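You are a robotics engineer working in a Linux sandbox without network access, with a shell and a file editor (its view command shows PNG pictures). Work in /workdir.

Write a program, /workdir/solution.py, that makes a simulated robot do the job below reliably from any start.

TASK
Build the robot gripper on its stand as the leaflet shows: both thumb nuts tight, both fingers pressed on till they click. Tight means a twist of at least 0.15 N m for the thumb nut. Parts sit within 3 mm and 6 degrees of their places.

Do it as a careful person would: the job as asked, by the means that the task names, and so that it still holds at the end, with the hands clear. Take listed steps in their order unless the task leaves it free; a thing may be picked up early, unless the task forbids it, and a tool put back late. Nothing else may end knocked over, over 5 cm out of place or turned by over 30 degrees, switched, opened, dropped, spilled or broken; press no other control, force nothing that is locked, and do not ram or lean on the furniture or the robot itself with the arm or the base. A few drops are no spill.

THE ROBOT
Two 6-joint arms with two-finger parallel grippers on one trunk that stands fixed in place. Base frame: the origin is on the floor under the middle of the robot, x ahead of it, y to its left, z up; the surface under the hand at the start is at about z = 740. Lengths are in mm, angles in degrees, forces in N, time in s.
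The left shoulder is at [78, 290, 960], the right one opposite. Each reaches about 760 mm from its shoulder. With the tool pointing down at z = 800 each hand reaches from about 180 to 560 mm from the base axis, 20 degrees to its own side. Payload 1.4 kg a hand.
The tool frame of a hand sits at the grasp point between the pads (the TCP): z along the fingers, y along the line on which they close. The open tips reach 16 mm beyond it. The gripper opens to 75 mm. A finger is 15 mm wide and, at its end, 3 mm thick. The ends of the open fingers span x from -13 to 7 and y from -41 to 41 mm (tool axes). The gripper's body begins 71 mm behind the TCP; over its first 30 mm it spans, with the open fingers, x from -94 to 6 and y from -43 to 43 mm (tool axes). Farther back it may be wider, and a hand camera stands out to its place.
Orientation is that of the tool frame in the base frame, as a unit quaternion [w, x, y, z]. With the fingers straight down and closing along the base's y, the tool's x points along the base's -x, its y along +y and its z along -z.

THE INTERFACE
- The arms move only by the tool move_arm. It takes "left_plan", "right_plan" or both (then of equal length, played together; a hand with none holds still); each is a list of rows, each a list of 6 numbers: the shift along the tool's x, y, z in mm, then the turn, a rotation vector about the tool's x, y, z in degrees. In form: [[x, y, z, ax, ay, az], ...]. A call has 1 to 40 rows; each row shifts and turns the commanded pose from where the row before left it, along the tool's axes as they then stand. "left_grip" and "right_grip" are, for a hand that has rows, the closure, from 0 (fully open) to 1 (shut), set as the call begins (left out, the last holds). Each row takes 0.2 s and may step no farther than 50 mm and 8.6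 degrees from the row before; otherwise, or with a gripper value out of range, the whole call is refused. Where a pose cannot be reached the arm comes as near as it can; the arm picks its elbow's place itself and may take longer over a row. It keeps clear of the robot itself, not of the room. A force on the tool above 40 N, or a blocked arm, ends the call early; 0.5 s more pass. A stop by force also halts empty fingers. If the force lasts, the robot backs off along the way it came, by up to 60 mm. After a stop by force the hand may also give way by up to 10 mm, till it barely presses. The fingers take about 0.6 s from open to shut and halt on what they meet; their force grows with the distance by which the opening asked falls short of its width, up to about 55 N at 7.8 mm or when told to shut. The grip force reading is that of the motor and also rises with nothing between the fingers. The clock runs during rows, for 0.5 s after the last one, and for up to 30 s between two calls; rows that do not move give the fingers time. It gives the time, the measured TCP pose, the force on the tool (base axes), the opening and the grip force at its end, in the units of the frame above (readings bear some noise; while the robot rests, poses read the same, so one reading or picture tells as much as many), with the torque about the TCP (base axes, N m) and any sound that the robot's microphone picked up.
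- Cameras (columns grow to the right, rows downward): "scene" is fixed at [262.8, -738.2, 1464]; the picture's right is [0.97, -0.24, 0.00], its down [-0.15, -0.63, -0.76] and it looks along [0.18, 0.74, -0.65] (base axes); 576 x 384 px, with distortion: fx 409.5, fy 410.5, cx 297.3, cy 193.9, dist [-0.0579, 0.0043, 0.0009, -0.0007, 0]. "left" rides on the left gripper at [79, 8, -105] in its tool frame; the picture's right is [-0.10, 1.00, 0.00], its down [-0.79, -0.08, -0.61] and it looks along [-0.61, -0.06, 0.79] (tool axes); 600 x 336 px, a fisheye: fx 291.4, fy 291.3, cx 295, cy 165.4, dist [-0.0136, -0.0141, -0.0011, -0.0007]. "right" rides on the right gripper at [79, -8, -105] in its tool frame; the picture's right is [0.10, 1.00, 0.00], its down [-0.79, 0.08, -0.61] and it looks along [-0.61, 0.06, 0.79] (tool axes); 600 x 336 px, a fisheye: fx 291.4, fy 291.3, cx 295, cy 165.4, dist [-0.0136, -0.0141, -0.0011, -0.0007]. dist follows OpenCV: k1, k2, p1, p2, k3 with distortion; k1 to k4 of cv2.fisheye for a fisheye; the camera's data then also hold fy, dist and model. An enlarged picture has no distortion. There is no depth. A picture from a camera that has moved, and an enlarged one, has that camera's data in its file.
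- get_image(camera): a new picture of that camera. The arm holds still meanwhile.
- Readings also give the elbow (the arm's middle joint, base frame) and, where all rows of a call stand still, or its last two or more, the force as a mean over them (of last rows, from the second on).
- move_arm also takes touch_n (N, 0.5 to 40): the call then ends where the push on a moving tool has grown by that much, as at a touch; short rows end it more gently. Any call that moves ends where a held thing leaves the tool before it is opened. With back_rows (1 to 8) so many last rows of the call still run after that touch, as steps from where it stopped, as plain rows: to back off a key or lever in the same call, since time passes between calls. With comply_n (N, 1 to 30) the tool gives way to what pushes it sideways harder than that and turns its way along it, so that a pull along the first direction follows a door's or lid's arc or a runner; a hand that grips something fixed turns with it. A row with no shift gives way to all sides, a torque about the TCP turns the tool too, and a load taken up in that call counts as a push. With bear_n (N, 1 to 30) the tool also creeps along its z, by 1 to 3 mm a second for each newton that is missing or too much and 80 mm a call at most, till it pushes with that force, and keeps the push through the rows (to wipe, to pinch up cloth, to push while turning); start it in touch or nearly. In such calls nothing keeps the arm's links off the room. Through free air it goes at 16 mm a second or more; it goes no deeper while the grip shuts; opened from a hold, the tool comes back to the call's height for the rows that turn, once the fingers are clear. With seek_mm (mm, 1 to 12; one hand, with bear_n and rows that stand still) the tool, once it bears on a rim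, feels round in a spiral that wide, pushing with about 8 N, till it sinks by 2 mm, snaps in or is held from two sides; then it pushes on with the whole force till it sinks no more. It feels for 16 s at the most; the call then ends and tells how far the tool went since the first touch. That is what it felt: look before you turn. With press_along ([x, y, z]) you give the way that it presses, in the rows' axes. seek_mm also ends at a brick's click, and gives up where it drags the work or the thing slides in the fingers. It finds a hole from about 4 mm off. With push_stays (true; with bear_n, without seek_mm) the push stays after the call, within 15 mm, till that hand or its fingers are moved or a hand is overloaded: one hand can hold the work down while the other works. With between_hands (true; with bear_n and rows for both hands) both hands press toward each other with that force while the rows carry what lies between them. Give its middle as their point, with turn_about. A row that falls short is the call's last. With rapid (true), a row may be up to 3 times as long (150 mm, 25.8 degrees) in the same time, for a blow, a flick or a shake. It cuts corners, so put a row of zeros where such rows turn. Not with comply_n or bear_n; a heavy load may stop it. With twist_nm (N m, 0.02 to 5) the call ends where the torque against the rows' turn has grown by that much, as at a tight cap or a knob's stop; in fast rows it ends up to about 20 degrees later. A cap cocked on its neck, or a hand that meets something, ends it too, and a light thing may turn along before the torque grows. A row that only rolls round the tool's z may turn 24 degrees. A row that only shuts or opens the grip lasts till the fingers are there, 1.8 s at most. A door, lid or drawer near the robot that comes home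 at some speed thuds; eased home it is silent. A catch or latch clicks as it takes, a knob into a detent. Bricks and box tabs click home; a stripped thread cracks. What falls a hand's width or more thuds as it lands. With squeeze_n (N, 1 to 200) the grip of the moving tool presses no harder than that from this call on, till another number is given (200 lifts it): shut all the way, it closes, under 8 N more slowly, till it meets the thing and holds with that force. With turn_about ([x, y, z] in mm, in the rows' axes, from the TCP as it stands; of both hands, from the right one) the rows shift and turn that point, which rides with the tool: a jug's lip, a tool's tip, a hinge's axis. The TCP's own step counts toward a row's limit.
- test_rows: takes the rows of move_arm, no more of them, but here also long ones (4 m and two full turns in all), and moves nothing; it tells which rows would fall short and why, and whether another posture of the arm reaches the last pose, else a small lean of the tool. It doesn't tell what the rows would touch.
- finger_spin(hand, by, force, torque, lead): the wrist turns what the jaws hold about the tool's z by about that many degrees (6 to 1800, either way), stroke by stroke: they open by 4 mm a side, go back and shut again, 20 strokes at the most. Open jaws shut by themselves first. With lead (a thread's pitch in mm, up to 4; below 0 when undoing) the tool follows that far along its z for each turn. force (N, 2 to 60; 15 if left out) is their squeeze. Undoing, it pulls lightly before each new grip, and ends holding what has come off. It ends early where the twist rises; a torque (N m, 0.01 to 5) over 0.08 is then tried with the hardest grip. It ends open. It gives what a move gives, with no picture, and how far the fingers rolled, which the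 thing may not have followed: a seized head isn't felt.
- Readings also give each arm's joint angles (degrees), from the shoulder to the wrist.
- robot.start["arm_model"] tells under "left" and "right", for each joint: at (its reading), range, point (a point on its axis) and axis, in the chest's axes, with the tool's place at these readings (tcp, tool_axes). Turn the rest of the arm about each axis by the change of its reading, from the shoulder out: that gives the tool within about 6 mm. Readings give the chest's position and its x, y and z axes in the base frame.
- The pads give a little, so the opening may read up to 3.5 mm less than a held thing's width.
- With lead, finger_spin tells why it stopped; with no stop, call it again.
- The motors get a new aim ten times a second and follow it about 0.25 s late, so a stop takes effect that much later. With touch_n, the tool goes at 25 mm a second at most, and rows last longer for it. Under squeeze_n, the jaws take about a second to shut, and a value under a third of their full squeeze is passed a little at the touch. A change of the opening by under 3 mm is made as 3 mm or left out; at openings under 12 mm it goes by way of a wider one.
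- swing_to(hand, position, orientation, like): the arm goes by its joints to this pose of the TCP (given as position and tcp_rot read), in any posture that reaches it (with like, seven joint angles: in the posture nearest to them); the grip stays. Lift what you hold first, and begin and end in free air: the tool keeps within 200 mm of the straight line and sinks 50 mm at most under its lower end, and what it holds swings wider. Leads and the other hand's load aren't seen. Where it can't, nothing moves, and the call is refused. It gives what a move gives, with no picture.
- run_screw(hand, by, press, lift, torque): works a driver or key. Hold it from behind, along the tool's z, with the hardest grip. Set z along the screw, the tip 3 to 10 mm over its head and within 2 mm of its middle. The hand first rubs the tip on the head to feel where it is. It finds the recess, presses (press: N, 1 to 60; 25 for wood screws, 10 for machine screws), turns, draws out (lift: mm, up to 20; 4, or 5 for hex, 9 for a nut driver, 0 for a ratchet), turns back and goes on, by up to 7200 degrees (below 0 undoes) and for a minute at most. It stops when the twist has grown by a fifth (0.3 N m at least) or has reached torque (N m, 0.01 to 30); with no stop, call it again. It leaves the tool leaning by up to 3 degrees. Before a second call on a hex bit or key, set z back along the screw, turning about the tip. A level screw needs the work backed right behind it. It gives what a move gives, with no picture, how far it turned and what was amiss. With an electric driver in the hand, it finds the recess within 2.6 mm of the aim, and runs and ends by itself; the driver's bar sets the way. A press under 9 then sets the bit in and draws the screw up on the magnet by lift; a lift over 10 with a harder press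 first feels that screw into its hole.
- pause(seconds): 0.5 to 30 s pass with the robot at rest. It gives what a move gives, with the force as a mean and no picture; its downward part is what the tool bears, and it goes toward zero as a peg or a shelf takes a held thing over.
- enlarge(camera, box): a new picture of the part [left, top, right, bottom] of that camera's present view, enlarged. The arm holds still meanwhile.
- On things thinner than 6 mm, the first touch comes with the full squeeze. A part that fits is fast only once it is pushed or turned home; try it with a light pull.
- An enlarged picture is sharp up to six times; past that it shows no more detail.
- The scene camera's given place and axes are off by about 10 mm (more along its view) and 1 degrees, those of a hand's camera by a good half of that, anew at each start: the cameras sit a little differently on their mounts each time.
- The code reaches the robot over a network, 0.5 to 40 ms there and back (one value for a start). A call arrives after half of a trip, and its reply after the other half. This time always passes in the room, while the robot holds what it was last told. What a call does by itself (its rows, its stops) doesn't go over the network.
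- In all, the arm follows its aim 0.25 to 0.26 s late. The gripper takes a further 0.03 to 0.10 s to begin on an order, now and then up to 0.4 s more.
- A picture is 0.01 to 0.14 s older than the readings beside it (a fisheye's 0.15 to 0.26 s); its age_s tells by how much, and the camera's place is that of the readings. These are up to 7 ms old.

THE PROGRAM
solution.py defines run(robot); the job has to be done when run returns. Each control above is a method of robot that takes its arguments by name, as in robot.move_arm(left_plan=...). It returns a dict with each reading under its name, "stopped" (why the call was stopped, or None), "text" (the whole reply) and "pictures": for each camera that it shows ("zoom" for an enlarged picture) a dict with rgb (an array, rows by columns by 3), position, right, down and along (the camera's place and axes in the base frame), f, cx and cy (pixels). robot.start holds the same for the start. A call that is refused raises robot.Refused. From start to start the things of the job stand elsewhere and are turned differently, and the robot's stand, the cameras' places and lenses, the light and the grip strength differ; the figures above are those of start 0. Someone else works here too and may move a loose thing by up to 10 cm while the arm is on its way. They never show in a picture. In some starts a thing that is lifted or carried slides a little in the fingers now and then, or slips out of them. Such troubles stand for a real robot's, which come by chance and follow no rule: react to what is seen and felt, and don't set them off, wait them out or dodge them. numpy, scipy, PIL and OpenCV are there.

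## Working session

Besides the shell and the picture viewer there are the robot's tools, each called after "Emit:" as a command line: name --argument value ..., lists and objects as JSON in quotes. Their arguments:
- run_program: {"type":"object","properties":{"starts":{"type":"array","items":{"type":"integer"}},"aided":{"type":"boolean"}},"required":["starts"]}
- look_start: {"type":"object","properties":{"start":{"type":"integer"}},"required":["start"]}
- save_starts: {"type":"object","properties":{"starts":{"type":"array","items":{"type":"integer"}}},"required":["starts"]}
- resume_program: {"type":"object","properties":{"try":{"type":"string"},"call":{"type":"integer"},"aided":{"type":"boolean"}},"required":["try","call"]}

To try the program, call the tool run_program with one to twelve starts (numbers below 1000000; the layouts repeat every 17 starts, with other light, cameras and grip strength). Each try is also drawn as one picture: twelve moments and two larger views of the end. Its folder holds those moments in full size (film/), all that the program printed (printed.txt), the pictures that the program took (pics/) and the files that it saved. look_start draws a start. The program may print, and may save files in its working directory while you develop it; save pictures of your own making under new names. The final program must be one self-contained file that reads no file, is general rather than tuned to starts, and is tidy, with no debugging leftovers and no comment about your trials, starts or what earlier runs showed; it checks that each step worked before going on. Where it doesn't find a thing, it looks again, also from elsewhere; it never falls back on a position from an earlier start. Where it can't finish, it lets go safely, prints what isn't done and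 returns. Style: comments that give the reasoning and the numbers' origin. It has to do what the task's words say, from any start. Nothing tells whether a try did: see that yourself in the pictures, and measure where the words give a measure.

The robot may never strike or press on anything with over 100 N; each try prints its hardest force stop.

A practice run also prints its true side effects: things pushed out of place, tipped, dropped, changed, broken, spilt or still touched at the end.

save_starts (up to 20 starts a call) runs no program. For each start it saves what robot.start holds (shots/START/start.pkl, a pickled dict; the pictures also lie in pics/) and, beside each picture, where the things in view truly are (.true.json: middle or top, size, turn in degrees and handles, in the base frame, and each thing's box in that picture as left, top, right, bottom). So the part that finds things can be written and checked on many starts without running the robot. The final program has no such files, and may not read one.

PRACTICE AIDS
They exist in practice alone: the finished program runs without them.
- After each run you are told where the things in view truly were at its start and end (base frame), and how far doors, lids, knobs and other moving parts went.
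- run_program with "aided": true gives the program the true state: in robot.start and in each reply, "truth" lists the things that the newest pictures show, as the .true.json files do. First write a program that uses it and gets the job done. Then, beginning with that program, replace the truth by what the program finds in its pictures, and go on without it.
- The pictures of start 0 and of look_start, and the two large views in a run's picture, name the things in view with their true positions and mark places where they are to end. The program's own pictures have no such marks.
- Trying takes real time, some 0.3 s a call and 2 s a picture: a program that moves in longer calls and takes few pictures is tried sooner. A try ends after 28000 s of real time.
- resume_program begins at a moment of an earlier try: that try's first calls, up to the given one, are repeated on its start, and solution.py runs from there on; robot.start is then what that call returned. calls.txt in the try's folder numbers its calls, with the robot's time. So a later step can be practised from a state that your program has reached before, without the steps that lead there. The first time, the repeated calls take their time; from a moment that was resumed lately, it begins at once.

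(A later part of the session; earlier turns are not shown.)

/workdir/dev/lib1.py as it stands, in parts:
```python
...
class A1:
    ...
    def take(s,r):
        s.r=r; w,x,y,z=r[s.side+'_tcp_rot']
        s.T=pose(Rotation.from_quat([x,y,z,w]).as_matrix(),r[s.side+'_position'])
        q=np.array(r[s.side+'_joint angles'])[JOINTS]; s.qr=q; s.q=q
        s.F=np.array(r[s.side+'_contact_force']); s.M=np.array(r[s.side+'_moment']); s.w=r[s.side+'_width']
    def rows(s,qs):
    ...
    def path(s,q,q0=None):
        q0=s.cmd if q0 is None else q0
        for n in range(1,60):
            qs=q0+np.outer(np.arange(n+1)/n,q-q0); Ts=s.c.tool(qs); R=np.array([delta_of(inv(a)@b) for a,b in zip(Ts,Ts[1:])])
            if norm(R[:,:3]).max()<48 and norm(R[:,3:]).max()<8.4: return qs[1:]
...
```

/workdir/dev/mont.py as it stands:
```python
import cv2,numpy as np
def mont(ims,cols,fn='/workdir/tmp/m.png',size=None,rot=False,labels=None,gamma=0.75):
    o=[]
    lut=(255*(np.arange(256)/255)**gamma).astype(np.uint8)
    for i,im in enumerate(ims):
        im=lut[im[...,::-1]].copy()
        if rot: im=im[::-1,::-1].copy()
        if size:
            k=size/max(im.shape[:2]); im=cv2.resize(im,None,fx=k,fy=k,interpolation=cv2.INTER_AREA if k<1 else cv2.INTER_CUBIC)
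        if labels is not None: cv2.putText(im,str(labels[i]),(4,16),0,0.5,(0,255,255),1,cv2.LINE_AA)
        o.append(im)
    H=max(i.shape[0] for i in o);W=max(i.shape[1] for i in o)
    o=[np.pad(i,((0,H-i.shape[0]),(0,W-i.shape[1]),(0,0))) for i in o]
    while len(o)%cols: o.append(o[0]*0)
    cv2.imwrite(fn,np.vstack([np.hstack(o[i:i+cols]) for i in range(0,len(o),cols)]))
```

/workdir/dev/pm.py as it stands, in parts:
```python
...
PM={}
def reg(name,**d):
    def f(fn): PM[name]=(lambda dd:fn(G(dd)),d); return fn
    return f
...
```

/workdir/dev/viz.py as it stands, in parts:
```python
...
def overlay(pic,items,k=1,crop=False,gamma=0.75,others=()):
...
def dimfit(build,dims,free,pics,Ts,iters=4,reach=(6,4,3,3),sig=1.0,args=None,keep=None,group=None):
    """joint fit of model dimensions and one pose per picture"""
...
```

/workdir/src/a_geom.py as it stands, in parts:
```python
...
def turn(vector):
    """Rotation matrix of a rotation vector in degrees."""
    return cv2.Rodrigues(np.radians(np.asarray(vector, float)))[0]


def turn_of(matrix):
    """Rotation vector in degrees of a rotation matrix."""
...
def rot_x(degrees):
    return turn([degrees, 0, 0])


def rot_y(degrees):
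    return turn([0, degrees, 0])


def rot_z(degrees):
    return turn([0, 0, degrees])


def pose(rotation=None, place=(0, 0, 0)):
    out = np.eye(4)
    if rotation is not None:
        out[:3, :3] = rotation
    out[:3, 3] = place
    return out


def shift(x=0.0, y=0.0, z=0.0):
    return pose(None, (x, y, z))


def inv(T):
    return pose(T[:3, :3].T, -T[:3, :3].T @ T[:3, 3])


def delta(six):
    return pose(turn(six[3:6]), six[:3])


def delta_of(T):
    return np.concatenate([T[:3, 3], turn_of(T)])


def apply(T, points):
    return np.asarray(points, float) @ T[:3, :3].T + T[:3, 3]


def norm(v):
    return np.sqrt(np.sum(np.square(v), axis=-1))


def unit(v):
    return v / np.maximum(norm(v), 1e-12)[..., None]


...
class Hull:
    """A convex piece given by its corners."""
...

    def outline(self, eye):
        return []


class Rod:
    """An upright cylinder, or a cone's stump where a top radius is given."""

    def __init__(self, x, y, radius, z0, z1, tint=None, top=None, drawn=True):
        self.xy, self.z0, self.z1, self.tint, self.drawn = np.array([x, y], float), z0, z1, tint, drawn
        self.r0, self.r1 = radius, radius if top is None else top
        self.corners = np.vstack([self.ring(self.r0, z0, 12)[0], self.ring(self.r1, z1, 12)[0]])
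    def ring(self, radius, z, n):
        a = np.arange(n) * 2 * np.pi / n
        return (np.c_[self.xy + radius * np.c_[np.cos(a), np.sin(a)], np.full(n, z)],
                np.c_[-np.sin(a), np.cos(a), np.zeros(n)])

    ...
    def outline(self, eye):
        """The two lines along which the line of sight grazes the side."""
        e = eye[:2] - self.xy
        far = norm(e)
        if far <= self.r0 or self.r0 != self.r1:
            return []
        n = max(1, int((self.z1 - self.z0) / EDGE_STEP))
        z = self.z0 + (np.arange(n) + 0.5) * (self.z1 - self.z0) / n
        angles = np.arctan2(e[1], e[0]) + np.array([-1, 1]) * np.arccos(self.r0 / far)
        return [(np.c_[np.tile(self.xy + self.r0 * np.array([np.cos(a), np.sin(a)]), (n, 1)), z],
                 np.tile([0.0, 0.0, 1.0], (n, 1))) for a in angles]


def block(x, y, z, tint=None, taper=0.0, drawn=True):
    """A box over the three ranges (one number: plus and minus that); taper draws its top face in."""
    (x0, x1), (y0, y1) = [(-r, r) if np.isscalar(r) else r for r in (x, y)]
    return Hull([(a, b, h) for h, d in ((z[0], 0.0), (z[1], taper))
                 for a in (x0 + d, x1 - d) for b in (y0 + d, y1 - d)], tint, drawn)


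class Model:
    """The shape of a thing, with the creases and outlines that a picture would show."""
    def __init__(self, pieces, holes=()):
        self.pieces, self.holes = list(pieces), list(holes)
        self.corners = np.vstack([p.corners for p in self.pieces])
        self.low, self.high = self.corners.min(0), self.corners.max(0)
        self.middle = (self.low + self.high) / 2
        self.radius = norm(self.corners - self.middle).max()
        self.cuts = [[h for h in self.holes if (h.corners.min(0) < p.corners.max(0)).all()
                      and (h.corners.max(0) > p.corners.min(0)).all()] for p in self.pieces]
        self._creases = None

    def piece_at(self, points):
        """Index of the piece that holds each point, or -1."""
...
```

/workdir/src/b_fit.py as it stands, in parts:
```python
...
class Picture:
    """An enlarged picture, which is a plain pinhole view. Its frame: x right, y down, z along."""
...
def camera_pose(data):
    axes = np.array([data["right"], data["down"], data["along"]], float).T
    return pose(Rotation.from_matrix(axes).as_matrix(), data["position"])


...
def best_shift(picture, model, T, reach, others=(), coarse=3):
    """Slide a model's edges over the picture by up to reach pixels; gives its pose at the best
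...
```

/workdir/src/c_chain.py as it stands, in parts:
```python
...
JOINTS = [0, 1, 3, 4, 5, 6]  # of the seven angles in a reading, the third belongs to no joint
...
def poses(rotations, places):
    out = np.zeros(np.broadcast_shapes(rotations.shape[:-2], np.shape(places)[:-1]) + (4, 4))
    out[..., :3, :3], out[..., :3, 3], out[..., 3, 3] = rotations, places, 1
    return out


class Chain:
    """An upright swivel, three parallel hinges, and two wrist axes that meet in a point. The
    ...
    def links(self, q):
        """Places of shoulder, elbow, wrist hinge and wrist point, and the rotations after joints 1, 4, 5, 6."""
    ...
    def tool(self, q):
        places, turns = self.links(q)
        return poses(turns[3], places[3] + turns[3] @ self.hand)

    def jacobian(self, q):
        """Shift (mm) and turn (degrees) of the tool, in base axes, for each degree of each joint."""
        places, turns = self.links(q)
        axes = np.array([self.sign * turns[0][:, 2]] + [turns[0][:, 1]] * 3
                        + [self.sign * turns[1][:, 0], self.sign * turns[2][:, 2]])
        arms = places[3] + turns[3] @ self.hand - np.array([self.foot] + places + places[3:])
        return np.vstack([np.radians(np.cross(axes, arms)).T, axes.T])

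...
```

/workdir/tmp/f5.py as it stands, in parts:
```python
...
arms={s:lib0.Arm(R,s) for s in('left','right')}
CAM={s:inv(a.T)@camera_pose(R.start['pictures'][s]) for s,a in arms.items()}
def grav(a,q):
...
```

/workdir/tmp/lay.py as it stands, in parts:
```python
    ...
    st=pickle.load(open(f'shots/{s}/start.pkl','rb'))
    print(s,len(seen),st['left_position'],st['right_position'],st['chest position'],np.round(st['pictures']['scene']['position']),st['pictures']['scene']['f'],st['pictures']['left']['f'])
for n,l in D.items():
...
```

```bash
cd /workdir; cat > tmp/h5.py <<'E'
import sys,glob; sys.path.insert(0,'dev')
from lib1 import *
for st in (10,3,7):
  logs=pickle.load(open(f'runs/011_start{st}/log.pkl','rb'))
  for side,log in logs.items():
    c=Chain(pickle.load(open(f'shots/10/start.pkl','rb'))['arm_model'][side],np.array([0,0,960.]))
    lag=np.array([l['cmd']-l['q'] for l in log]); d=np.array([l['tag'] for l in log]); 
    J=[c.jacobian(l['q']) for l in log]; T=[c.tool(l['q']) for l in log]
    g=np.array([-(j[:3].T*180/np.pi+np.cross(j[3:].T,t[:3,:3]@[-40,0,-110]))[:,2]/300 for j,t in zip(J,T)])
    tau=np.array([np.r_[l['F']/1000,l['M']]@np.vstack([j[:3]*180/np.pi,j[3:]]) for j,l in zip(J,log)])
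    print(st,side)
    out=[]
    for k in range(6):
        A=np.c_[np.ones(len(d)),g[:,k],d[:,k],d[:,k]*np.abs(g[:,k])]; x=np.linalg.solve(A.T@A+np.diag([0,.05,0,.05]),A.T@lag[:,k]); kp=np.polyfit(np.radians(lag[:,k]),tau[:,k],1)[0]
        out.append(f"{x} {np.std(lag[:,k]-A@x):.2f} k{kp:.0f}")
    print('  ',' | '.join(out[:3])); print('  ',' | '.join(out[3:]))
print(np.abs(g).mean(0),g.mean(0))
E
python tmp/h5.py; ls runs/011_start10/pics; python -c "
import sys; sys.path.insert(0,'dev')
from mont import *; import glob
mont([cv2.imread(f)[...,::-1] for f in sorted(glob.glob('runs/011_start10/pics/*zoom.png'))],2)"
```

```text
10 left
   [-0.03  0.    0.43  0.  ] 0.09 k-50 | [-0.19  0.01  0.02  0.95] 0.15 k-3 | [ 0.07 -0.21  0.2   0.55] 0.22 k-99
   [-0.01  0.13  0.59  1.09] 0.21 k7 | [-0.03 -0.8   0.78  0.54] 0.13 k-1 | [ 0.02 -0.08  0.55  0.07] 0.14 k-8
10 right
   [-0.01  0.    0.33  0.  ] 0.11 k-40 | [ 0.2  -0.37 -0.11  0.98] 0.15 k-1 | [-0.17  0.13  0.36  0.45] 0.23 k-96
   [-0.04  0.27  0.66  0.96] 0.19 k-34 | [ 0.   -0.72  0.72  0.37] 0.16 k-5 | [-0.    0.03  0.57  0.04] 0.15 k-4
3 left
   [-0.02  0.    0.35  0.  ] 0.16 k-48 | [-0.06 -0.1  -0.18  1.14] 0.18 k8 | [-0.69  0.58 -0.26  1.21] 0.29 k-91
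   [ 0.04 -0.07  0.51  1.74] 0.23 k25 | [ 0.01 -1.47  0.77  0.23] 0.16 k-5 | [ 0.   -0.    0.56 -0.  ] 0.16 k-5
3 right
   [0.01 0.   0.38 0.  ] 0.15 k-56 | [-0.33  0.03  0.16  0.78] 0.19 k-4 | [ 0.33 -0.4   0.24  0.43] 0.30 k-111
   [ 0.1  -0.02  0.59  0.48] 0.20 k-47 | [ 0.03 -1.31  0.67 -0.05] 0.11 k-4 | [-0.02  0.06  0.61 -0.02] 0.15 k-6
7 left
   [0.04 0.   0.38 0.  ] 0.10 k-56 | [-0.35  0.11  0.01  0.93] 0.14 k-2 | [-0.27  0.2   0.74  0.03] 0.22 k-100
   [-0.04  0.25  0.51  0.6 ] 0.23 k7 | [ 0.04 -0.76  0.59  0.48] 0.13 k0 | [ 0.06 -0.07  0.56 -0.08] 0.13 k-5
7 right
   [-0.01  0.    0.32  0.  ] 0.11 k-46 | [ 0.27 -0.47  0.22  0.75] 0.15 k3 | [ 0.83 -0.9   0.4   0.44] 0.36 k-99
   [-0.02  0.42  0.69  0.59] 0.25 k-22 | [ 0.   -0.77  0.71  0.12] 0.14 k-3 | [ 0.01  0.01  0.68 -0.02] 0.16 k-4
[0.   1.25 0.97 0.14 0.04 0.  ] [0.   1.25 0.97 0.14 0.   0.  ]
000_left.json
000_left.png
000_right.json
000_right.png
000_scene.json
000_scene.png
096_zoom.json
096_zoom.png
097_zoom.json
097_zoom.png
```

View /workdir/tmp/m.png

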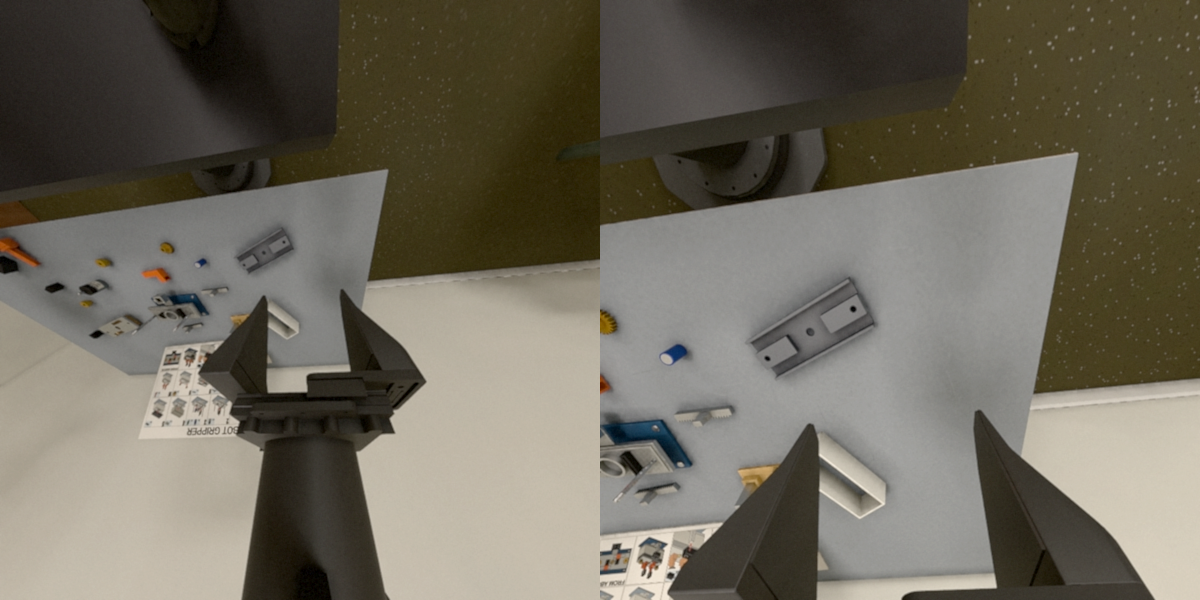

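```bash
cd /workdir && cat >> dev/pm.py <<'E'
def teeth(r0,r1,w0,w1,z,n=20):
    return [Hull(apply(pose(rot_z(k*360/n)),[(r,s*w,h) for r,w in((r0-0.3,w0),(r1,w1)) for s in(-1,1) for h in(0,z)]),'brass') for k in range(n)]
@reg('gear',r=9.7,r1=12.1,w0=1.1,w1=0.45,z=10,h=20,rn=6.4,ri=3.1)
def _(g): return Model([Rod(0,0,g.r,0,g.z,'brass'),Rod(0,0,g.rn,g.z,g.h,'brass')]+teeth(g.r,g.r1,g.w0,g.w1,g.z),[Rod(0,0,g.ri,0,g.h)])
def acquire(p,m,Ws,reach=0.15,top=5):
    best=[]
    for W in Ws:
      for k in (0.95,1,1.05):
        T1=inv(p.told)@W; T1=pose(None,T1[:3,3]*(k-1))@T1
        T,s=best_shift(p,m,T1,p.f*reach,coarse=5); best.append((s,T))
    best.sort(key=lambda a:-a[0]); out=[]
    for s,T in best[:top]:
        f=fit([(p,m,None)],lambda v:[T@delta(v)],[8]*3+[3]*3,reaches=(24,14,10,6)); out.append((f.share,T@delta(f.values)))
    s,T=max(out,key=lambda a:a[0]); print(round(s,2),end=' '); return T
E
cat > tmp/g5.py <<'E'
import sys; sys.path.insert(0,'dev')
from pm import *
sh=pickle.load(open('runs/006_start10/shots.pkl','rb'))
b,d=PM['gear']; m=b(d); P=[];Ts=[];ims=[]
for i in (19,23):
    p=Picture(sh[i][1]); P.append(p);Ts.append(acquire(p,m,[pose(rot_z(-92+e),(282,39,740)) for e in range(0,18,3)]))
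d,Ts=dimfit(b,d,[k for k in d if k not in('h',)],P,Ts,iters=6,reach=(8,6,4,3),sig=1)
ims+=[overlay(p,[(b(d),T)],crop=500,gamma=0.7)[::-1,::-1] for p,T in zip(P,Ts)]
# leaflet: rectify FROM ABOVE
im=cv2.imread('runs/003_start5/pics/015_zoom.png')[...,::-1]
ims.append(cv2.resize(im[60:380,80:400],(500,500),interpolation=cv2.INTER_CUBIC))
mont(ims,3,gamma=1)
E
python tmp/g5.py
```

```text
0.59 0.55 r=10.17(0.12) r1=12.62(0.13) w0=1.15(0.07) w1=0.56(0.03) z=9.89(0.11) rn=6.40(0.07) ri=3.06(0.07)
```

View /workdir/tmp/m.png

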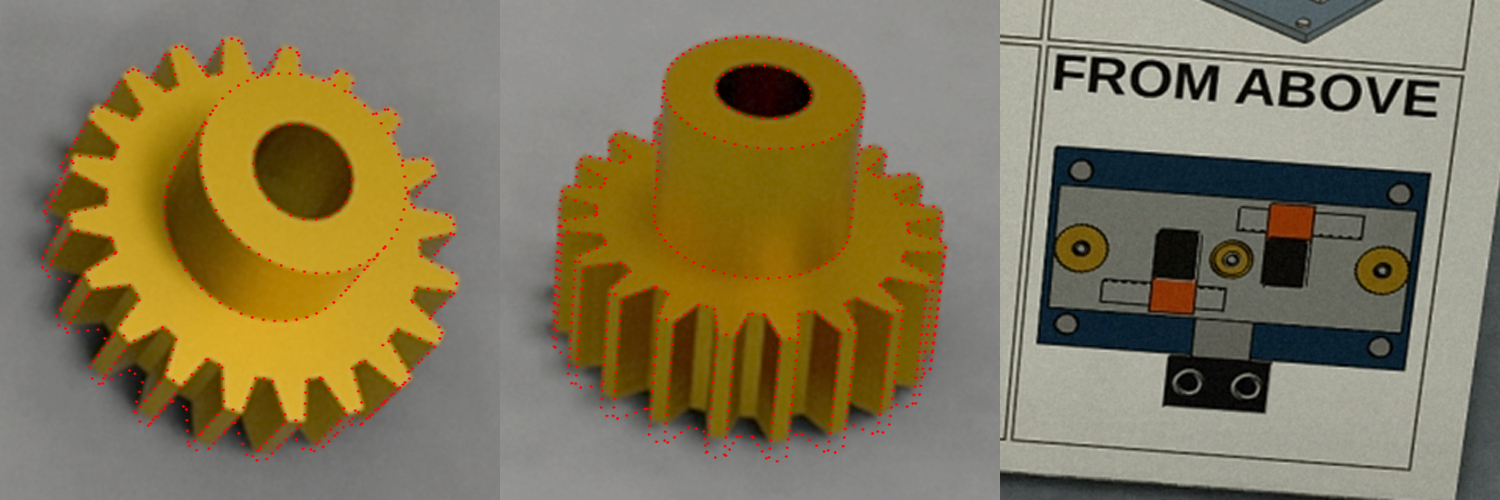

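```bash
cd /workdir && sed -i "s/@reg('gear',r=9.7,r1=12.1,w0=1.1,w1=0.45,z=10,h=20,rn=6.4,ri=3.1)/@reg('gear',r=10.9,r1=13.5,w0=1.2,w1=0.6,z=9,h=20,rn=6.9,ri=3.3)/" dev/pm.py && python tmp/g5.py; python - <<'E'
import cv2,numpy as np
H=cv2.getPerspectiveTransform(np.float32([(1081,170),(1400,193),(1380,347),(1067,324)]),np.float32([(-64,35),(64,35),(64,-35),(-64,-35)]))
print(cv2.perspectiveTransform(np.float32([[(1173,297),(1292,221),(1081,248),(1382,271),(1178,255),(1285,262),(1187,382),(1246,386),(1231,259),(1101,290),(1224,300)]]),H).round(1))
E
```

```text
0.76 0.73 r=11.11(0.11) r1=13.76(0.10) w0=1.27(0.06) w1=0.61(0.03) z=8.98(0.08) rn=6.99(0.07) ri=3.34(0.07)
[[[-22.  -19.1]
  [ 22.4  19.1]
  [-61.1   0.1]
  [ 60.8  -0.4]
  [-21.8   0.1]
  [ 21.5   0.5]
  [-12.7 -57.7]
  [ 11.5 -57.6]
  [ -0.3   0.1]
  [-51.5 -18.3]
  [ -1.3 -18.7]]]
```

View /workdir/tmp/m.png

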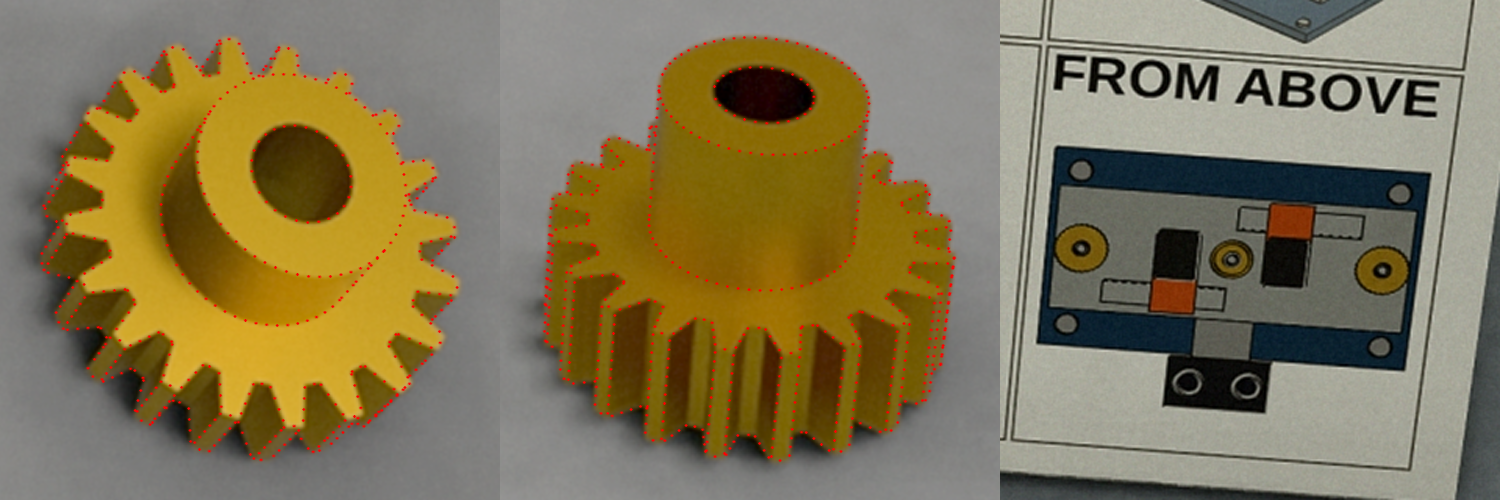

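```bash
cd /workdir && python - <<'E'
import re
s=open('src/a_geom.py').read()
s=s.replace('''    def outline(self, eye):
        return []

''','''    def outline(self, eye):
        return []

    def skin(self, step):
        for a, b, c in self.corners[self.hull.simplices]:
            n = int(max(norm(b - a), norm(c - a), norm(c - b)) / step) + 1
            i, j = np.array([(i, j) for i in range(n + 1) for j in range(n + 1 - i)]).T[:, :, None] / n
            yield a + i * (b - a) + j * (c - a)

''')
s=s.replace('''                 np.tile([0.0, 0.0, 1.0], (n, 1))) for a in angles]

''','''                 np.tile([0.0, 0.0, 1.0], (n, 1))) for a in angles]

    def skin(self, step):
        for z in np.linspace(self.z0, self.z1, int((self.z1 - self.z0) / step) + 2):
            for radius in np.arange(self.radius(z), 0, -step)[:None if z in (self.z0, self.z1) else 1]:
                yield self.ring(radius, z, int(2 * np.pi * radius / step) + 3)[0]

''')
s=s.replace('''        self._creases = None

    def piece_at''','''        self._creases = self._skin = None

    def depth(self, points):
        return np.min([piece.depth(points) for piece in self.pieces], 0)

    def skin(self):
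        """Points all over the surface, no more than about 3 mm apart."""
        if self._skin is None:
            points = np.vstack([p for piece in self.pieces for p in piece.skin(2.0)])
            points = points[self.depth(points) > -0.5]
            for hole in self.holes:
                points = points[hole.depth(points) > 0.01]
            outward = np.argsort(-norm(points - self.middle))
            self._skin = points[outward][np.unique(np.floor(points[outward] / 2.5), axis=0, return_index=True)[1]]
        return self._skin

    def piece_at''')
open('src/a_geom.py','w').write(s)
E
cat > src/d_shapes.py <<'E'
from c_chain import *
from functools import lru_cache


# ----------------------------------------------------------------------------------------------
# The kit. All sizes are in mm and were measured by fitting these shapes to enlarged pictures.
# A part's frame has its origin in the middle of its underside, as it sits in the finished gripper.
# The stand's frame: x to the robot's right, y away from the robot, z up from the table.
# ----------------------------------------------------------------------------------------------

STUDS = (-61.0, 61.0)

STAND = Model(
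    [block(74.8, 44.8, (0, 5.8), "navy"), Rod(0, 0, 25.5, 5.8, 27, "steel"),
     block(71.9, 27.9, (27, 33.9), "steel"), block(68.4, 24.45, (33.9, 36.1), "steel"),
     block(68.4, 24.45, (36.1, 37.6), "steel", taper=1.6),
     Rod(0, 0, 19, 37.6, 47.6, "steel"), Rod(32, 0, 10.85, 37.6, 45.4, "black"),
     block((-36.17, -27.83), 20.4, (37.6, 48.3), "black"),
     block(11.55, (-69.55, -46.45), (30.2, 44.2), "steel"), block(11.55, (-69.55, -25), (26.45, 30.2), "steel")]
    + [Rod(x, y, 4.7, 5.8, 9.1, "steel") for x in (-64, 64) for y in (-35, 35)]
    + [rod for x in STUDS for rod in (Rod(x, 0, 2.91, 37.6, 102.7, "steel"), Rod(x, 0, 2.91, 102.7, 113.9, "bright"),
                                      Rod(x, 0, 2.91, 113.9, 115.3, "bright", top=1.95))],
    [Rod(0, 0, 15.5, 37.6, 47.6), Rod(32, 0, 8.5, 37.6, 45.4), block((-33.55, -30.45), 17.6, (37.6, 48.3)),
     block(7.8, (-65.8, -50.2), (30.2, 44.2))])

# The wooden holder of board and mast, with the board's slot at its origin; the cover's wooden rest.
HOLDER = Model([block((-20.4, 70.5), 26.2, (0, 5), "wood"), block(6.8, 24.3, (5, 17.6), "wood"),
                block((37.9, 64.1), 13.1, (5, 17.6), "wood")])
BOARD_IN_HOLDER, MAST_IN_HOLDER = shift(0, 0, 5.7), shift(51, 0, 5.7)
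REST = Model([block(50, 22, (0, 18), "wood")])


class Kind:
    """A kind of part.

    period: it looks and fits the same after this turn about its z axis (0: it is round).
    grips: (axis on which the jaws close, width, point between their tips, how poor a hold it is).
    rests: the ways it can lie on the table, as rotations; the first is how the kit is laid out.
    """

    def __init__(self, name, count, model, period, grips, rests, pattern=None):
        self.name, self.count, self.model, self.period, self.grips = name, count, model, period, grips
        self.pattern = pattern or period or 360.0  # the turn after which its picture repeats
        self.turns = np.array([pose(rot_z(a)) for a in np.arange(0, 360, period or 15.0)])
        self.rests = [pose(R, (0, 0, -(model.skin() @ R.T)[:, 2].min())) for R in rests]


X, Y, Z = np.eye(3)
UP, OVER = np.eye(3), rot_x(180)

MOTOR = Kind("motor", 1, Model(
    [Rod(0, 0, 15, 0, 30.6, "steel"), Rod(0, 0, 15, 30.6, 42.3, "black"), Rod(0, 0, 3, 42.3, 56.8, "steel"),
     Rod(0, 0, 3, 56.8, 58, "steel", top=2)]),
    0, [(Y, 30, (0, 0, 31), 0), (Y, 30, (0, 0, 23), 1)], [UP, rot_y(90)])

CAPACITOR = Kind("capacitor", 1, Model([Rod(0, 0, 8, 0, 29.6, "blue"), Rod(0, 0, 6.5, 29, 29.7, "bright")]),
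                 0, [(Y, 16, (0, 0, 21), 0), (Y, 16, (0, 0, 25), 2)], [UP, rot_y(90), OVER])

BOARD = Kind("driver board", 1, Model([block(1.05, 17, (0, 36), "green"), block(3.95, 9, (15.6, 30.4), "black")]),
             180, [(X, 8, (0, 0, 25), 0), (Y, 34, (0, 0, 27), 2)], [rot_y(90), rot_y(90) @ rot_y(10)])

SHELL = Kind("shell", 1, Model([block(72, 28, (0, 46), "cream")], [block(69, 25, (-1, 47))]),
             180, [(Y, 56, (0, 0, 34), 0), (Y, 56, (-20, 0, 36), 2), (Y, 56, (20, 0, 36), 2), (Z, 46, (0, 16, 23), 3)],
             [UP, rot_x(90)])

DECK = Kind("deck", 1, Model(
    [block(72, 28, (0, 6), "slate"), block(72, (24.7, 28), (6, 16.6), "slate"), block(72, (-28, -24.7), (6, 16.6), "slate"),
     block((24, 72), 10.9, (6, 16.6), "slate"), block((-72, -24), 10.9, (6, 16.6), "slate")],
    [Rod(x, 0, 3.55, 0, 16.6) for x in STUDS] + [Rod(0, 0, 4.9, 0, 6)]),
    180, [(Y, 56, (0, 0, 9), 0), (Y, 56, (0, 0, 12), 2), (Z, 16.6, (0, 22, 8.3), 3), (Z, 16.6, (0, -22, 8.3), 3)],
    [UP, OVER, rot_x(90)])

PINION = Kind("pinion", 1, Model(
    [Rod(0, 0, 11.1, 0, 9, "brass"), Rod(0, 0, 7, 9, 20, "brass")]
    + [Hull(apply(pose(rot_z(a)), [(r, s * w, z) for r, w in ((10.8, 1.27), (13.75, 0.6)) for s in (-1, 1) for z in (0, 9)]),
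            "brass") for a in range(0, 360, 18)], [Rod(0, 0, 3.33, 0, 20)]),
    0, [(Y, 14, (0, 0, 16.5), 0), (Y, 14, (0, 0, 18), 2)], [UP, OVER, rot_y(90), rot_y(110)], pattern=18.0)

RACK = Kind("rack", 2, Model(
    [block(41, (-6, 4), (0, 10.2), "steel"), block(41, (4, 6), (0, 10.2), "steel", drawn=False),
     block((-14, 2), (-5.5, 3.5), (10.2, 22), "steel"), block((-12, 0), (-5, 3), (22, 32.8), "steel"),
     block((-12, 0), (-5, 3), (32.8, 34), "steel", taper=1.2)]),
    360, [(Y, 9, (-6, -1, 21), 0), (X, 12, (-6, -1, 28.5), 1), (Y, 8, (-6, -1, 28), 1), (Z, 10.2, (12, -1, 5.1), 3)],
    [UP, rot_x(90), rot_x(-95)])

COVER = Kind("cover", 1, Model(
    [block(72, 28, (0, 5.8), "steel")],
    [Rod(x, 0, 3.6, 0, 5.8) for x in STUDS] + [Rod(0, 0, 8.4, 0, 5.8), block((1, 51), (13.2, 23.6), (0, 5.8)),
                                               block((-51, -1), (-23.6, -13.2), (0, 5.8))]),
    180, [(Y, 56, (0, 0, 4), 0), (Y, 56, (0, 0, 7), 3), (Z, 5.8, (-14, 20, 2.9), 3), (Z, 5.8, (14, -20, 2.9), 3)],
    [UP, OVER])

NUT = Kind("thumb nut", 2, Model([Rod(0, 0, 7, 0, 7, "brass"), Rod(0, 0, 10.9, 7, 18, "brass")], [Rod(0, 0, 3.28, 0, 18)]),
           0, [(Y, 22, (0, 0, 12), 0)], [UP, OVER, rot_y(90), rot_y(60)])

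FINGER = Kind("finger", 2, Model(
    [block(8.9, 18, (0, 18), "orange"), block(4.55, (0.55, 16.6), (18, 66), "orange")],
    [block(6.3, (-14.5, -5.8), (0, 13))]),
    360, [(Y, 16, (0, 8.6, 34), 0), (Y, 16, (0, 8.6, 50), 1), (Y, 36, (0, 0, 11), 1), (X, 9, (0, 8.6, 50), 1),
          (X, 9, (0, 8.6, 32), 1), (X, 18, (0, 0, 11), 0)],
    [rot_y(95.5), rot_y(-95.5), UP, rot_x(-91.5), rot_x(111)])

PAD = Kind("finger pad", 2, Model([block(8, 11.5, (0, 26), "black")], [block(4.9, 8.4, (0, 20))]),
           180, [(X, 16, (0, 0, 16), 0), (Y, 23, (0, 0, 16), 0), (X, 16, (0, 0, 13), 1), (Y, 23, (0, 0, 13), 1)],
           [UP, OVER, rot_y(90), rot_x(90)])

MAST = Kind("mast", 1, Model([block(7, 7, (0, 60), "steel")]),
            90, [(Y, 14, (0, 0, 48), 0), (Y, 14, (0, 0, 54), 1), (Y, 14, (0, 0, 36), 1)], [UP, rot_y(90)])

CAMERA = Kind("camera", 1, Model(
    [block(21, 12, (0, 23), "black")] + [Rod(x, 0, 6.5, 23, 24, "bright") for x in (-12, 12)],
    [block(7.5, 7.5, (0, 14))]),
    180, [(Y, 24, (0, 0, 14), 0), (X, 42, (0, 0, 14), 0), (Y, 24, (0, 0, 11.5), 1), (X, 42, (0, 0, 11.5), 1)],
    [UP, OVER, rot_x(90), rot_y(90)])

KINDS = [MOTOR, CAPACITOR, BOARD, SHELL, DECK, PINION, RACK, COVER, NUT, FINGER, PAD, MAST, CAMERA]


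# ----------------------------------------------------------------------------------------------
# The robot's hand, in the tool frame, measured in the same way from the other hand's camera.
# ----------------------------------------------------------------------------------------------

OPEN = 75.0
PINCH = np.array([0.5, 0.0, 9.0])  # the middle of the jaws' last 14 mm, where they hold a small part

# Sections through a jaw: z, the x of its slanted back edge, its inner face at front and back, its
# outer face. The last three count from the tips' inner faces.
JAW_SECTIONS = [(16, -5.45, 0, -0.3, 2.8), (-10.7, -30, 1.88, 0.94, 7.5), (-47, -60.9, 4.43, 2.69, 22.8),
                (-53, -94, 4.8, 2.5, 23), (-60, -94, 4.8, 2.5, 23)]


def jaw_pieces(width, sides=(-1, 1)):
    rings = [[(6.5, front, z), (back, rear, z), (6.5, outer, z), (back, outer, z)]
             for z, back, front, rear, outer in JAW_SECTIONS]
    return [Hull([(x, s * (width / 2 + y), z) for x, y, z in a + b], "jaw", drawn=k < 2)
            for s in sides for k, (a, b) in enumerate(zip(rings, rings[1:]))]


ONE_JAW = Model(jaw_pieces(0, sides=(1,)))
PALM = Model([block((-88, 2), 45, (-76, -54), drawn=False), block((-90, -15), 29, (-200, -76), drawn=False)])
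CAMERA_BOOM = Model([block((70, 104), 25, (-131, -96)), block((-15, 70), 12, (-118, -102))])


@lru_cache(maxsize=64)
def hand_model(width):
    """The hand as a picture shows it, at an opening in mm."""
    return Model(jaw_pieces(width) + PALM.pieces)
E
cat > src/e_arm.py <<'E'
from d_shapes import *


# ----------------------------------------------------------------------------------------------
# One arm: its readings, its errors, and moves that allow for the friction in its joints.
# ----------------------------------------------------------------------------------------------

# A joint follows only once its aim leads it by a dead band. Degrees, from slow moves both ways all
# over the workspace: a fixed part, and a part for each 300 mm of the hand's lever about the joint.
BAND = np.array([0.37, 0.05, 0.30, 0.60, 0.70, 0.58])
BAND_PER_LOAD = np.array([0.0, 0.92, 0.50, 0.90, 0.30, 0.0])
STIFFNESS = np.radians([80.0, 80.0, 80.0, 10.0, 10.0, 10.0]) * 1000  # N mm for each degree of lead

# What sets the true pose apart from the read one: the joints' zeros (6), their sag under the hand's
# weight (6), their play (6), and the camera's seat on the hand (6). Usual values and their spread.
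USUAL_ERRORS = np.r_[np.zeros(12), -0.2, -0.04, -0.04, -0.04, -0.08, -0.07, np.zeros(6)]
ERROR_SPREAD = np.r_[np.full(6, 2.0), 0.01, 0.4, 0.4, 0.6, 0.6, 0.01, np.full(6, 0.06), 5, 5, 5, 0.8, 0.8, 0.8]


class Halt(Exception):
    """A step can't go on as planned."""


class Arm:
    def __init__(self, robot, side):
        self.robot, self.side = robot, side
        self.chain = Chain(robot.start["arm_model"][side], np.array(robot.start["chest position"], float))
        self.lens = robot.start["pictures"][side]
        self.errors = USUAL_ERRORS.copy()
        self.trim = np.zeros((2, 6))  # what the dead bands lately came to beyond BAND, backward and forward
        self.opening = OPEN  # as ordered
        self.held = None  # (thing, its pose in the tool frame)
        self.lost_aim = True  # the commanded pose is known only roughly until the next swing_to
        self.take(robot.start)
        self.aim = self.read.copy()
        self.told_mount = inv(self.chain.tool(self.read)) @ camera_pose(self.lens)

    def take(self, reply):
        """Merge the joint readings (rounded to 0.1 degrees) with the pose reading (0.3 mm, 0.06 degrees)."""
        q = np.array(reply[self.side + "_joint angles"], float)[JOINTS]
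        told = pose(Rotation.from_quat(np.roll(reply[self.side + "_tcp_rot"], -1)).as_matrix(),
                    reply[self.side + "_position"])
        T, weight = self.chain.tool(q), np.repeat([0.03 / 0.3, 0.03 / 0.06], 3)
        J = self.chain.jacobian(q) * weight[:, None]
        miss = np.r_[told[:3, 3] - T[:3, 3], turn_of(told[:3, :3] @ T[:3, :3].T)] * weight
        self.read = q + np.linalg.solve(J.T @ J + np.eye(6), J.T @ miss)
        self.width = float(reply[self.side + "_width"])
        self.force = np.array(reply[self.side + "_contact_force"], float)
        self.reply = reply

    # The true pose ---------------------------------------------------------------------------

    def loads(self, q):
        """The lever of the hand's weight about each joint, in units of 300 mm."""
        places, turns = self.chain.links(q)
        weight = places[3] + 55 * turns[3][..., 2]
        levers = [np.sum((weight - p) * turns[0][..., 0], -1) for p in places[:3]]
        nod = -self.chain.sign * np.cross(turns[1][..., 0], weight - places[3])[..., 2]
        return np.stack([0 * nod] + levers + [nod, 0 * nod], -1) / 300

    def band(self, q):
        return BAND + BAND_PER_LOAD * np.abs(self.loads(q))

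    def slack(self):
        """Where each joint stands in its play, from -1 to 1."""
        return np.clip((self.aim - self.read) / self.band(self.read), -1, 1)

    def bias(self, q, slack, errors=None):
        errors = self.errors if errors is None else errors
        return errors[:6] + errors[6:12] * self.loads(q) + errors[12:18] * slack

    def joints(self):
        return self.read + self.bias(self.read, self.slack())

    def tool(self):
        return self.chain.tool(self.joints())

    def mount(self, errors=None):
        return self.told_mount @ delta((self.errors if errors is None else errors)[18:])

    def camera(self):
        return self.tool() @ self.mount()

    def margin(self, q):
        """Degrees from true joint angles to the limits, which hold for the read ones."""
        return self.chain.margin(q - self.errors[:6])

    # Moves -----------------------------------------------------------------------------------

    def send(self, aims, opening=None, **options):
        """Play commanded joint angles, a row for each; steps that are too long for a row are split."""
        rows, before = [], self.aim
        for aim in aims:
            for count in range(1, 60):
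                tools = self.chain.tool(np.linspace(before, aim, count + 1))
                steps = np.array([delta_of(inv(a) @ b) for a, b in zip(tools, tools[1:])])
                if norm(steps[:, :3]).max() < 49 and norm(steps[:, 3:]).max() < 8.5:
                    break
            rows += steps.tolist()
            before = aim
        if opening is not None:
            self.opening = float(np.clip(opening, 0, OPEN))
        for first in range(0, len(rows), 40):
            order = {self.side + "_plan": rows[first:first + 40], self.side + "_grip": 1 - self.opening / OPEN}
            self.take(self.robot.move_arm(**order, **options))
            if self.reply["stopped"]:
                self.aim, self.lost_aim = self.read.copy(), True
                return False
        self.aim = np.array(before, float)
        return True

    def lead(self, path):
        """The aims under which the true joints follow a path: each moving joint is led by its dead
        band, and one that has nothing to do keeps its aim. Also gives each joint's last direction."""
        start = self.joints()
        path = np.vstack([start, path])
        moving = np.ptp(path, axis=0) > 0.06
        aims, way, now = [], np.zeros(6), self.aim - start
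        for before, q in zip(path, path[1:]):
            way = np.where(moving & (np.abs(q - before) > 0.004), np.sign(q - before), way)
            band = self.band(q) + np.where(way > 0, self.trim[1], self.trim[0])
            aims.append(np.where(way != 0, q - self.bias(q, way) + way * band, start + now))
        return np.array(aims), way

    def follow(self, path, opening=None, rest=1, free=True, **options):
        """Move along true joint angles, and stand still for rest rows. In free air, what the joints
        fall short by goes into the dead bands for the next move."""
        aims, way = self.lead(path)
        done = self.send(np.vstack([aims, np.tile(aims[-1], (rest, 1))]), opening, **options)
        if done and free and rest:
            short = np.clip((path[-1] - self.joints()) * way, -0.5, 0.5)
            self.trim = np.clip(self.trim + 0.35 * short * [way < 0, way > 0], -0.5, 0.5)
        return done

    def paced(self, corners, step=42.0):
        """A joint path through corners, at step mm a row, easing off toward its end."""
        corners = np.vstack([self.joints(), corners])
        fine = np.vstack([np.linspace(a, b, 12, endpoint=False) for a, b in zip(corners, corners[1:])] + [corners[-1]])
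        tools = self.chain.tool(fine)
        turned = np.degrees(norm((tools[1:, :3, :3] - tools[:-1, :3, :3]).reshape(-1, 9)) / np.sqrt(2))
        along = np.r_[0, np.cumsum(np.maximum(norm(np.diff(tools[:, :3, 3], axis=0)), 5.6 * turned) + 1e-6)]
        marks, pace = [along[-1]], min(step, 3.0)
        while marks[-1] > 1.3 * pace:
            marks.append(marks[-1] - pace)
            pace = min(step, 2.4 * pace)
        return np.array([np.interp(marks[::-1], along, angle) for angle in fine.T]).T

    def straight(self, goal, start=None):
        """Joint angles along the straight line to a tool pose, 6 mm apart at most."""
        start = self.tool() if start is None else start
        change = turn_of(goal[:3, :3] @ start[:3, :3].T)
        shares = np.linspace(0, 1, int(max(norm(goal[:3, 3] - start[:3, 3]) / 6, norm(change) / 3)) + 2)[1:]
        path = self.chain.joints(poses(np.array([turn(s * change) for s in shares]) @ start[:3, :3],
                                       start[:3, 3] + np.outer(shares, goal[:3, 3] - start[:3, 3])))
        if self.margin(path).min() < 0.5:
            raise Halt("out of the %s arm's reach" % self.side)
        return path

    def glide(self, goal, step=14.0, opening=None, **options):
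        return self.follow(self.paced(self.straight(goal), step), opening, **options)

    def wait(self, rows=1, opening=None, **options):
        return self.send(np.tile(self.aim, (rows, 1)), opening, **options)

    def find_aim(self):
        """Rows are steps from the commanded pose, which a stop leaves unknown. A swing to the very
        place where the hand is fixes it again. Needs a few centimetres of free air."""
        T = self.chain.tool(self.read)
        aim = self.read.copy()
        try:
            self.take(self.robot.swing_to(hand=self.side, position=T[:3, 3].tolist(),
                                          orientation=np.roll(Rotation.from_matrix(T[:3, :3]).as_quat(), 1).tolist(),
                                          like=np.insert(aim, 2, 0).tolist()))
        except self.robot.Refused:
            return
        if not self.reply["stopped"]:
            self.aim, self.lost_aim = aim, False

    # Pictures --------------------------------------------------------------------------------

    def pixel(self, point):
        """Where a point (camera frame) lies in the plain fisheye picture."""
        angle = np.arctan2(norm(point[..., :2]), point[..., 2])
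        bent = angle * (1 + sum(k * angle ** (2 * i + 2) for i, k in enumerate(self.lens["dist"])))
        return self.lens["f"] * bent[..., None] * unit(point[..., :2]) + [self.lens["cx"], self.lens["cy"]]

    def picture(self, centre, radius):
        """An enlarged picture of a ball round centre (base frame), with the state of the arm."""
        seen = apply(inv(self.camera()), centre)
        size = np.array(self.lens["rgb"].shape[1::-1])
        half = np.clip(self.lens["f"] * np.arctan(radius / norm(seen)), 50, size[1] / 2)  # 50: sixfold
        middle = np.clip(self.pixel(seen), half, size - half)
        box = np.r_[middle - half, middle + half].round().astype(int).tolist()
        picture = Picture(self.robot.enlarge(camera=self.side, box=box)["pictures"]["zoom"])
        # The camera's place is the finest reading that there is of the joints.
        self.read = self.chain.joints(picture.told @ inv(self.told_mount))
        picture.arm, picture.read, picture.slack = self, self.read.copy(), self.slack()
        picture.pose, picture.hand = self.camera(), (hand_model(round(self.width, 1)), inv(self.mount()))
        return picture
E
python - <<'E'
import sys,time; sys.path.insert(0,'/workdir/src')
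t=time.time()
from e_arm import *
print(time.time()-t,[(k.name,len(k.model.skin())) for k in KINDS],len(STAND.skin()),time.time()-t)
E
```

```text
0.8177528381347656 [('motor', 1017), ('capacitor', 240), ('driver board', 485), ('shell', 3314), ('deck', 4726), ('pinion', 513), ('rack', 940), ('cover', 2660), ('thumb nut', 316), ('finger', 864), ('finger pad', 428), ('mast', 551), ('camera', 760)] 11829 1.0992567539215088
```

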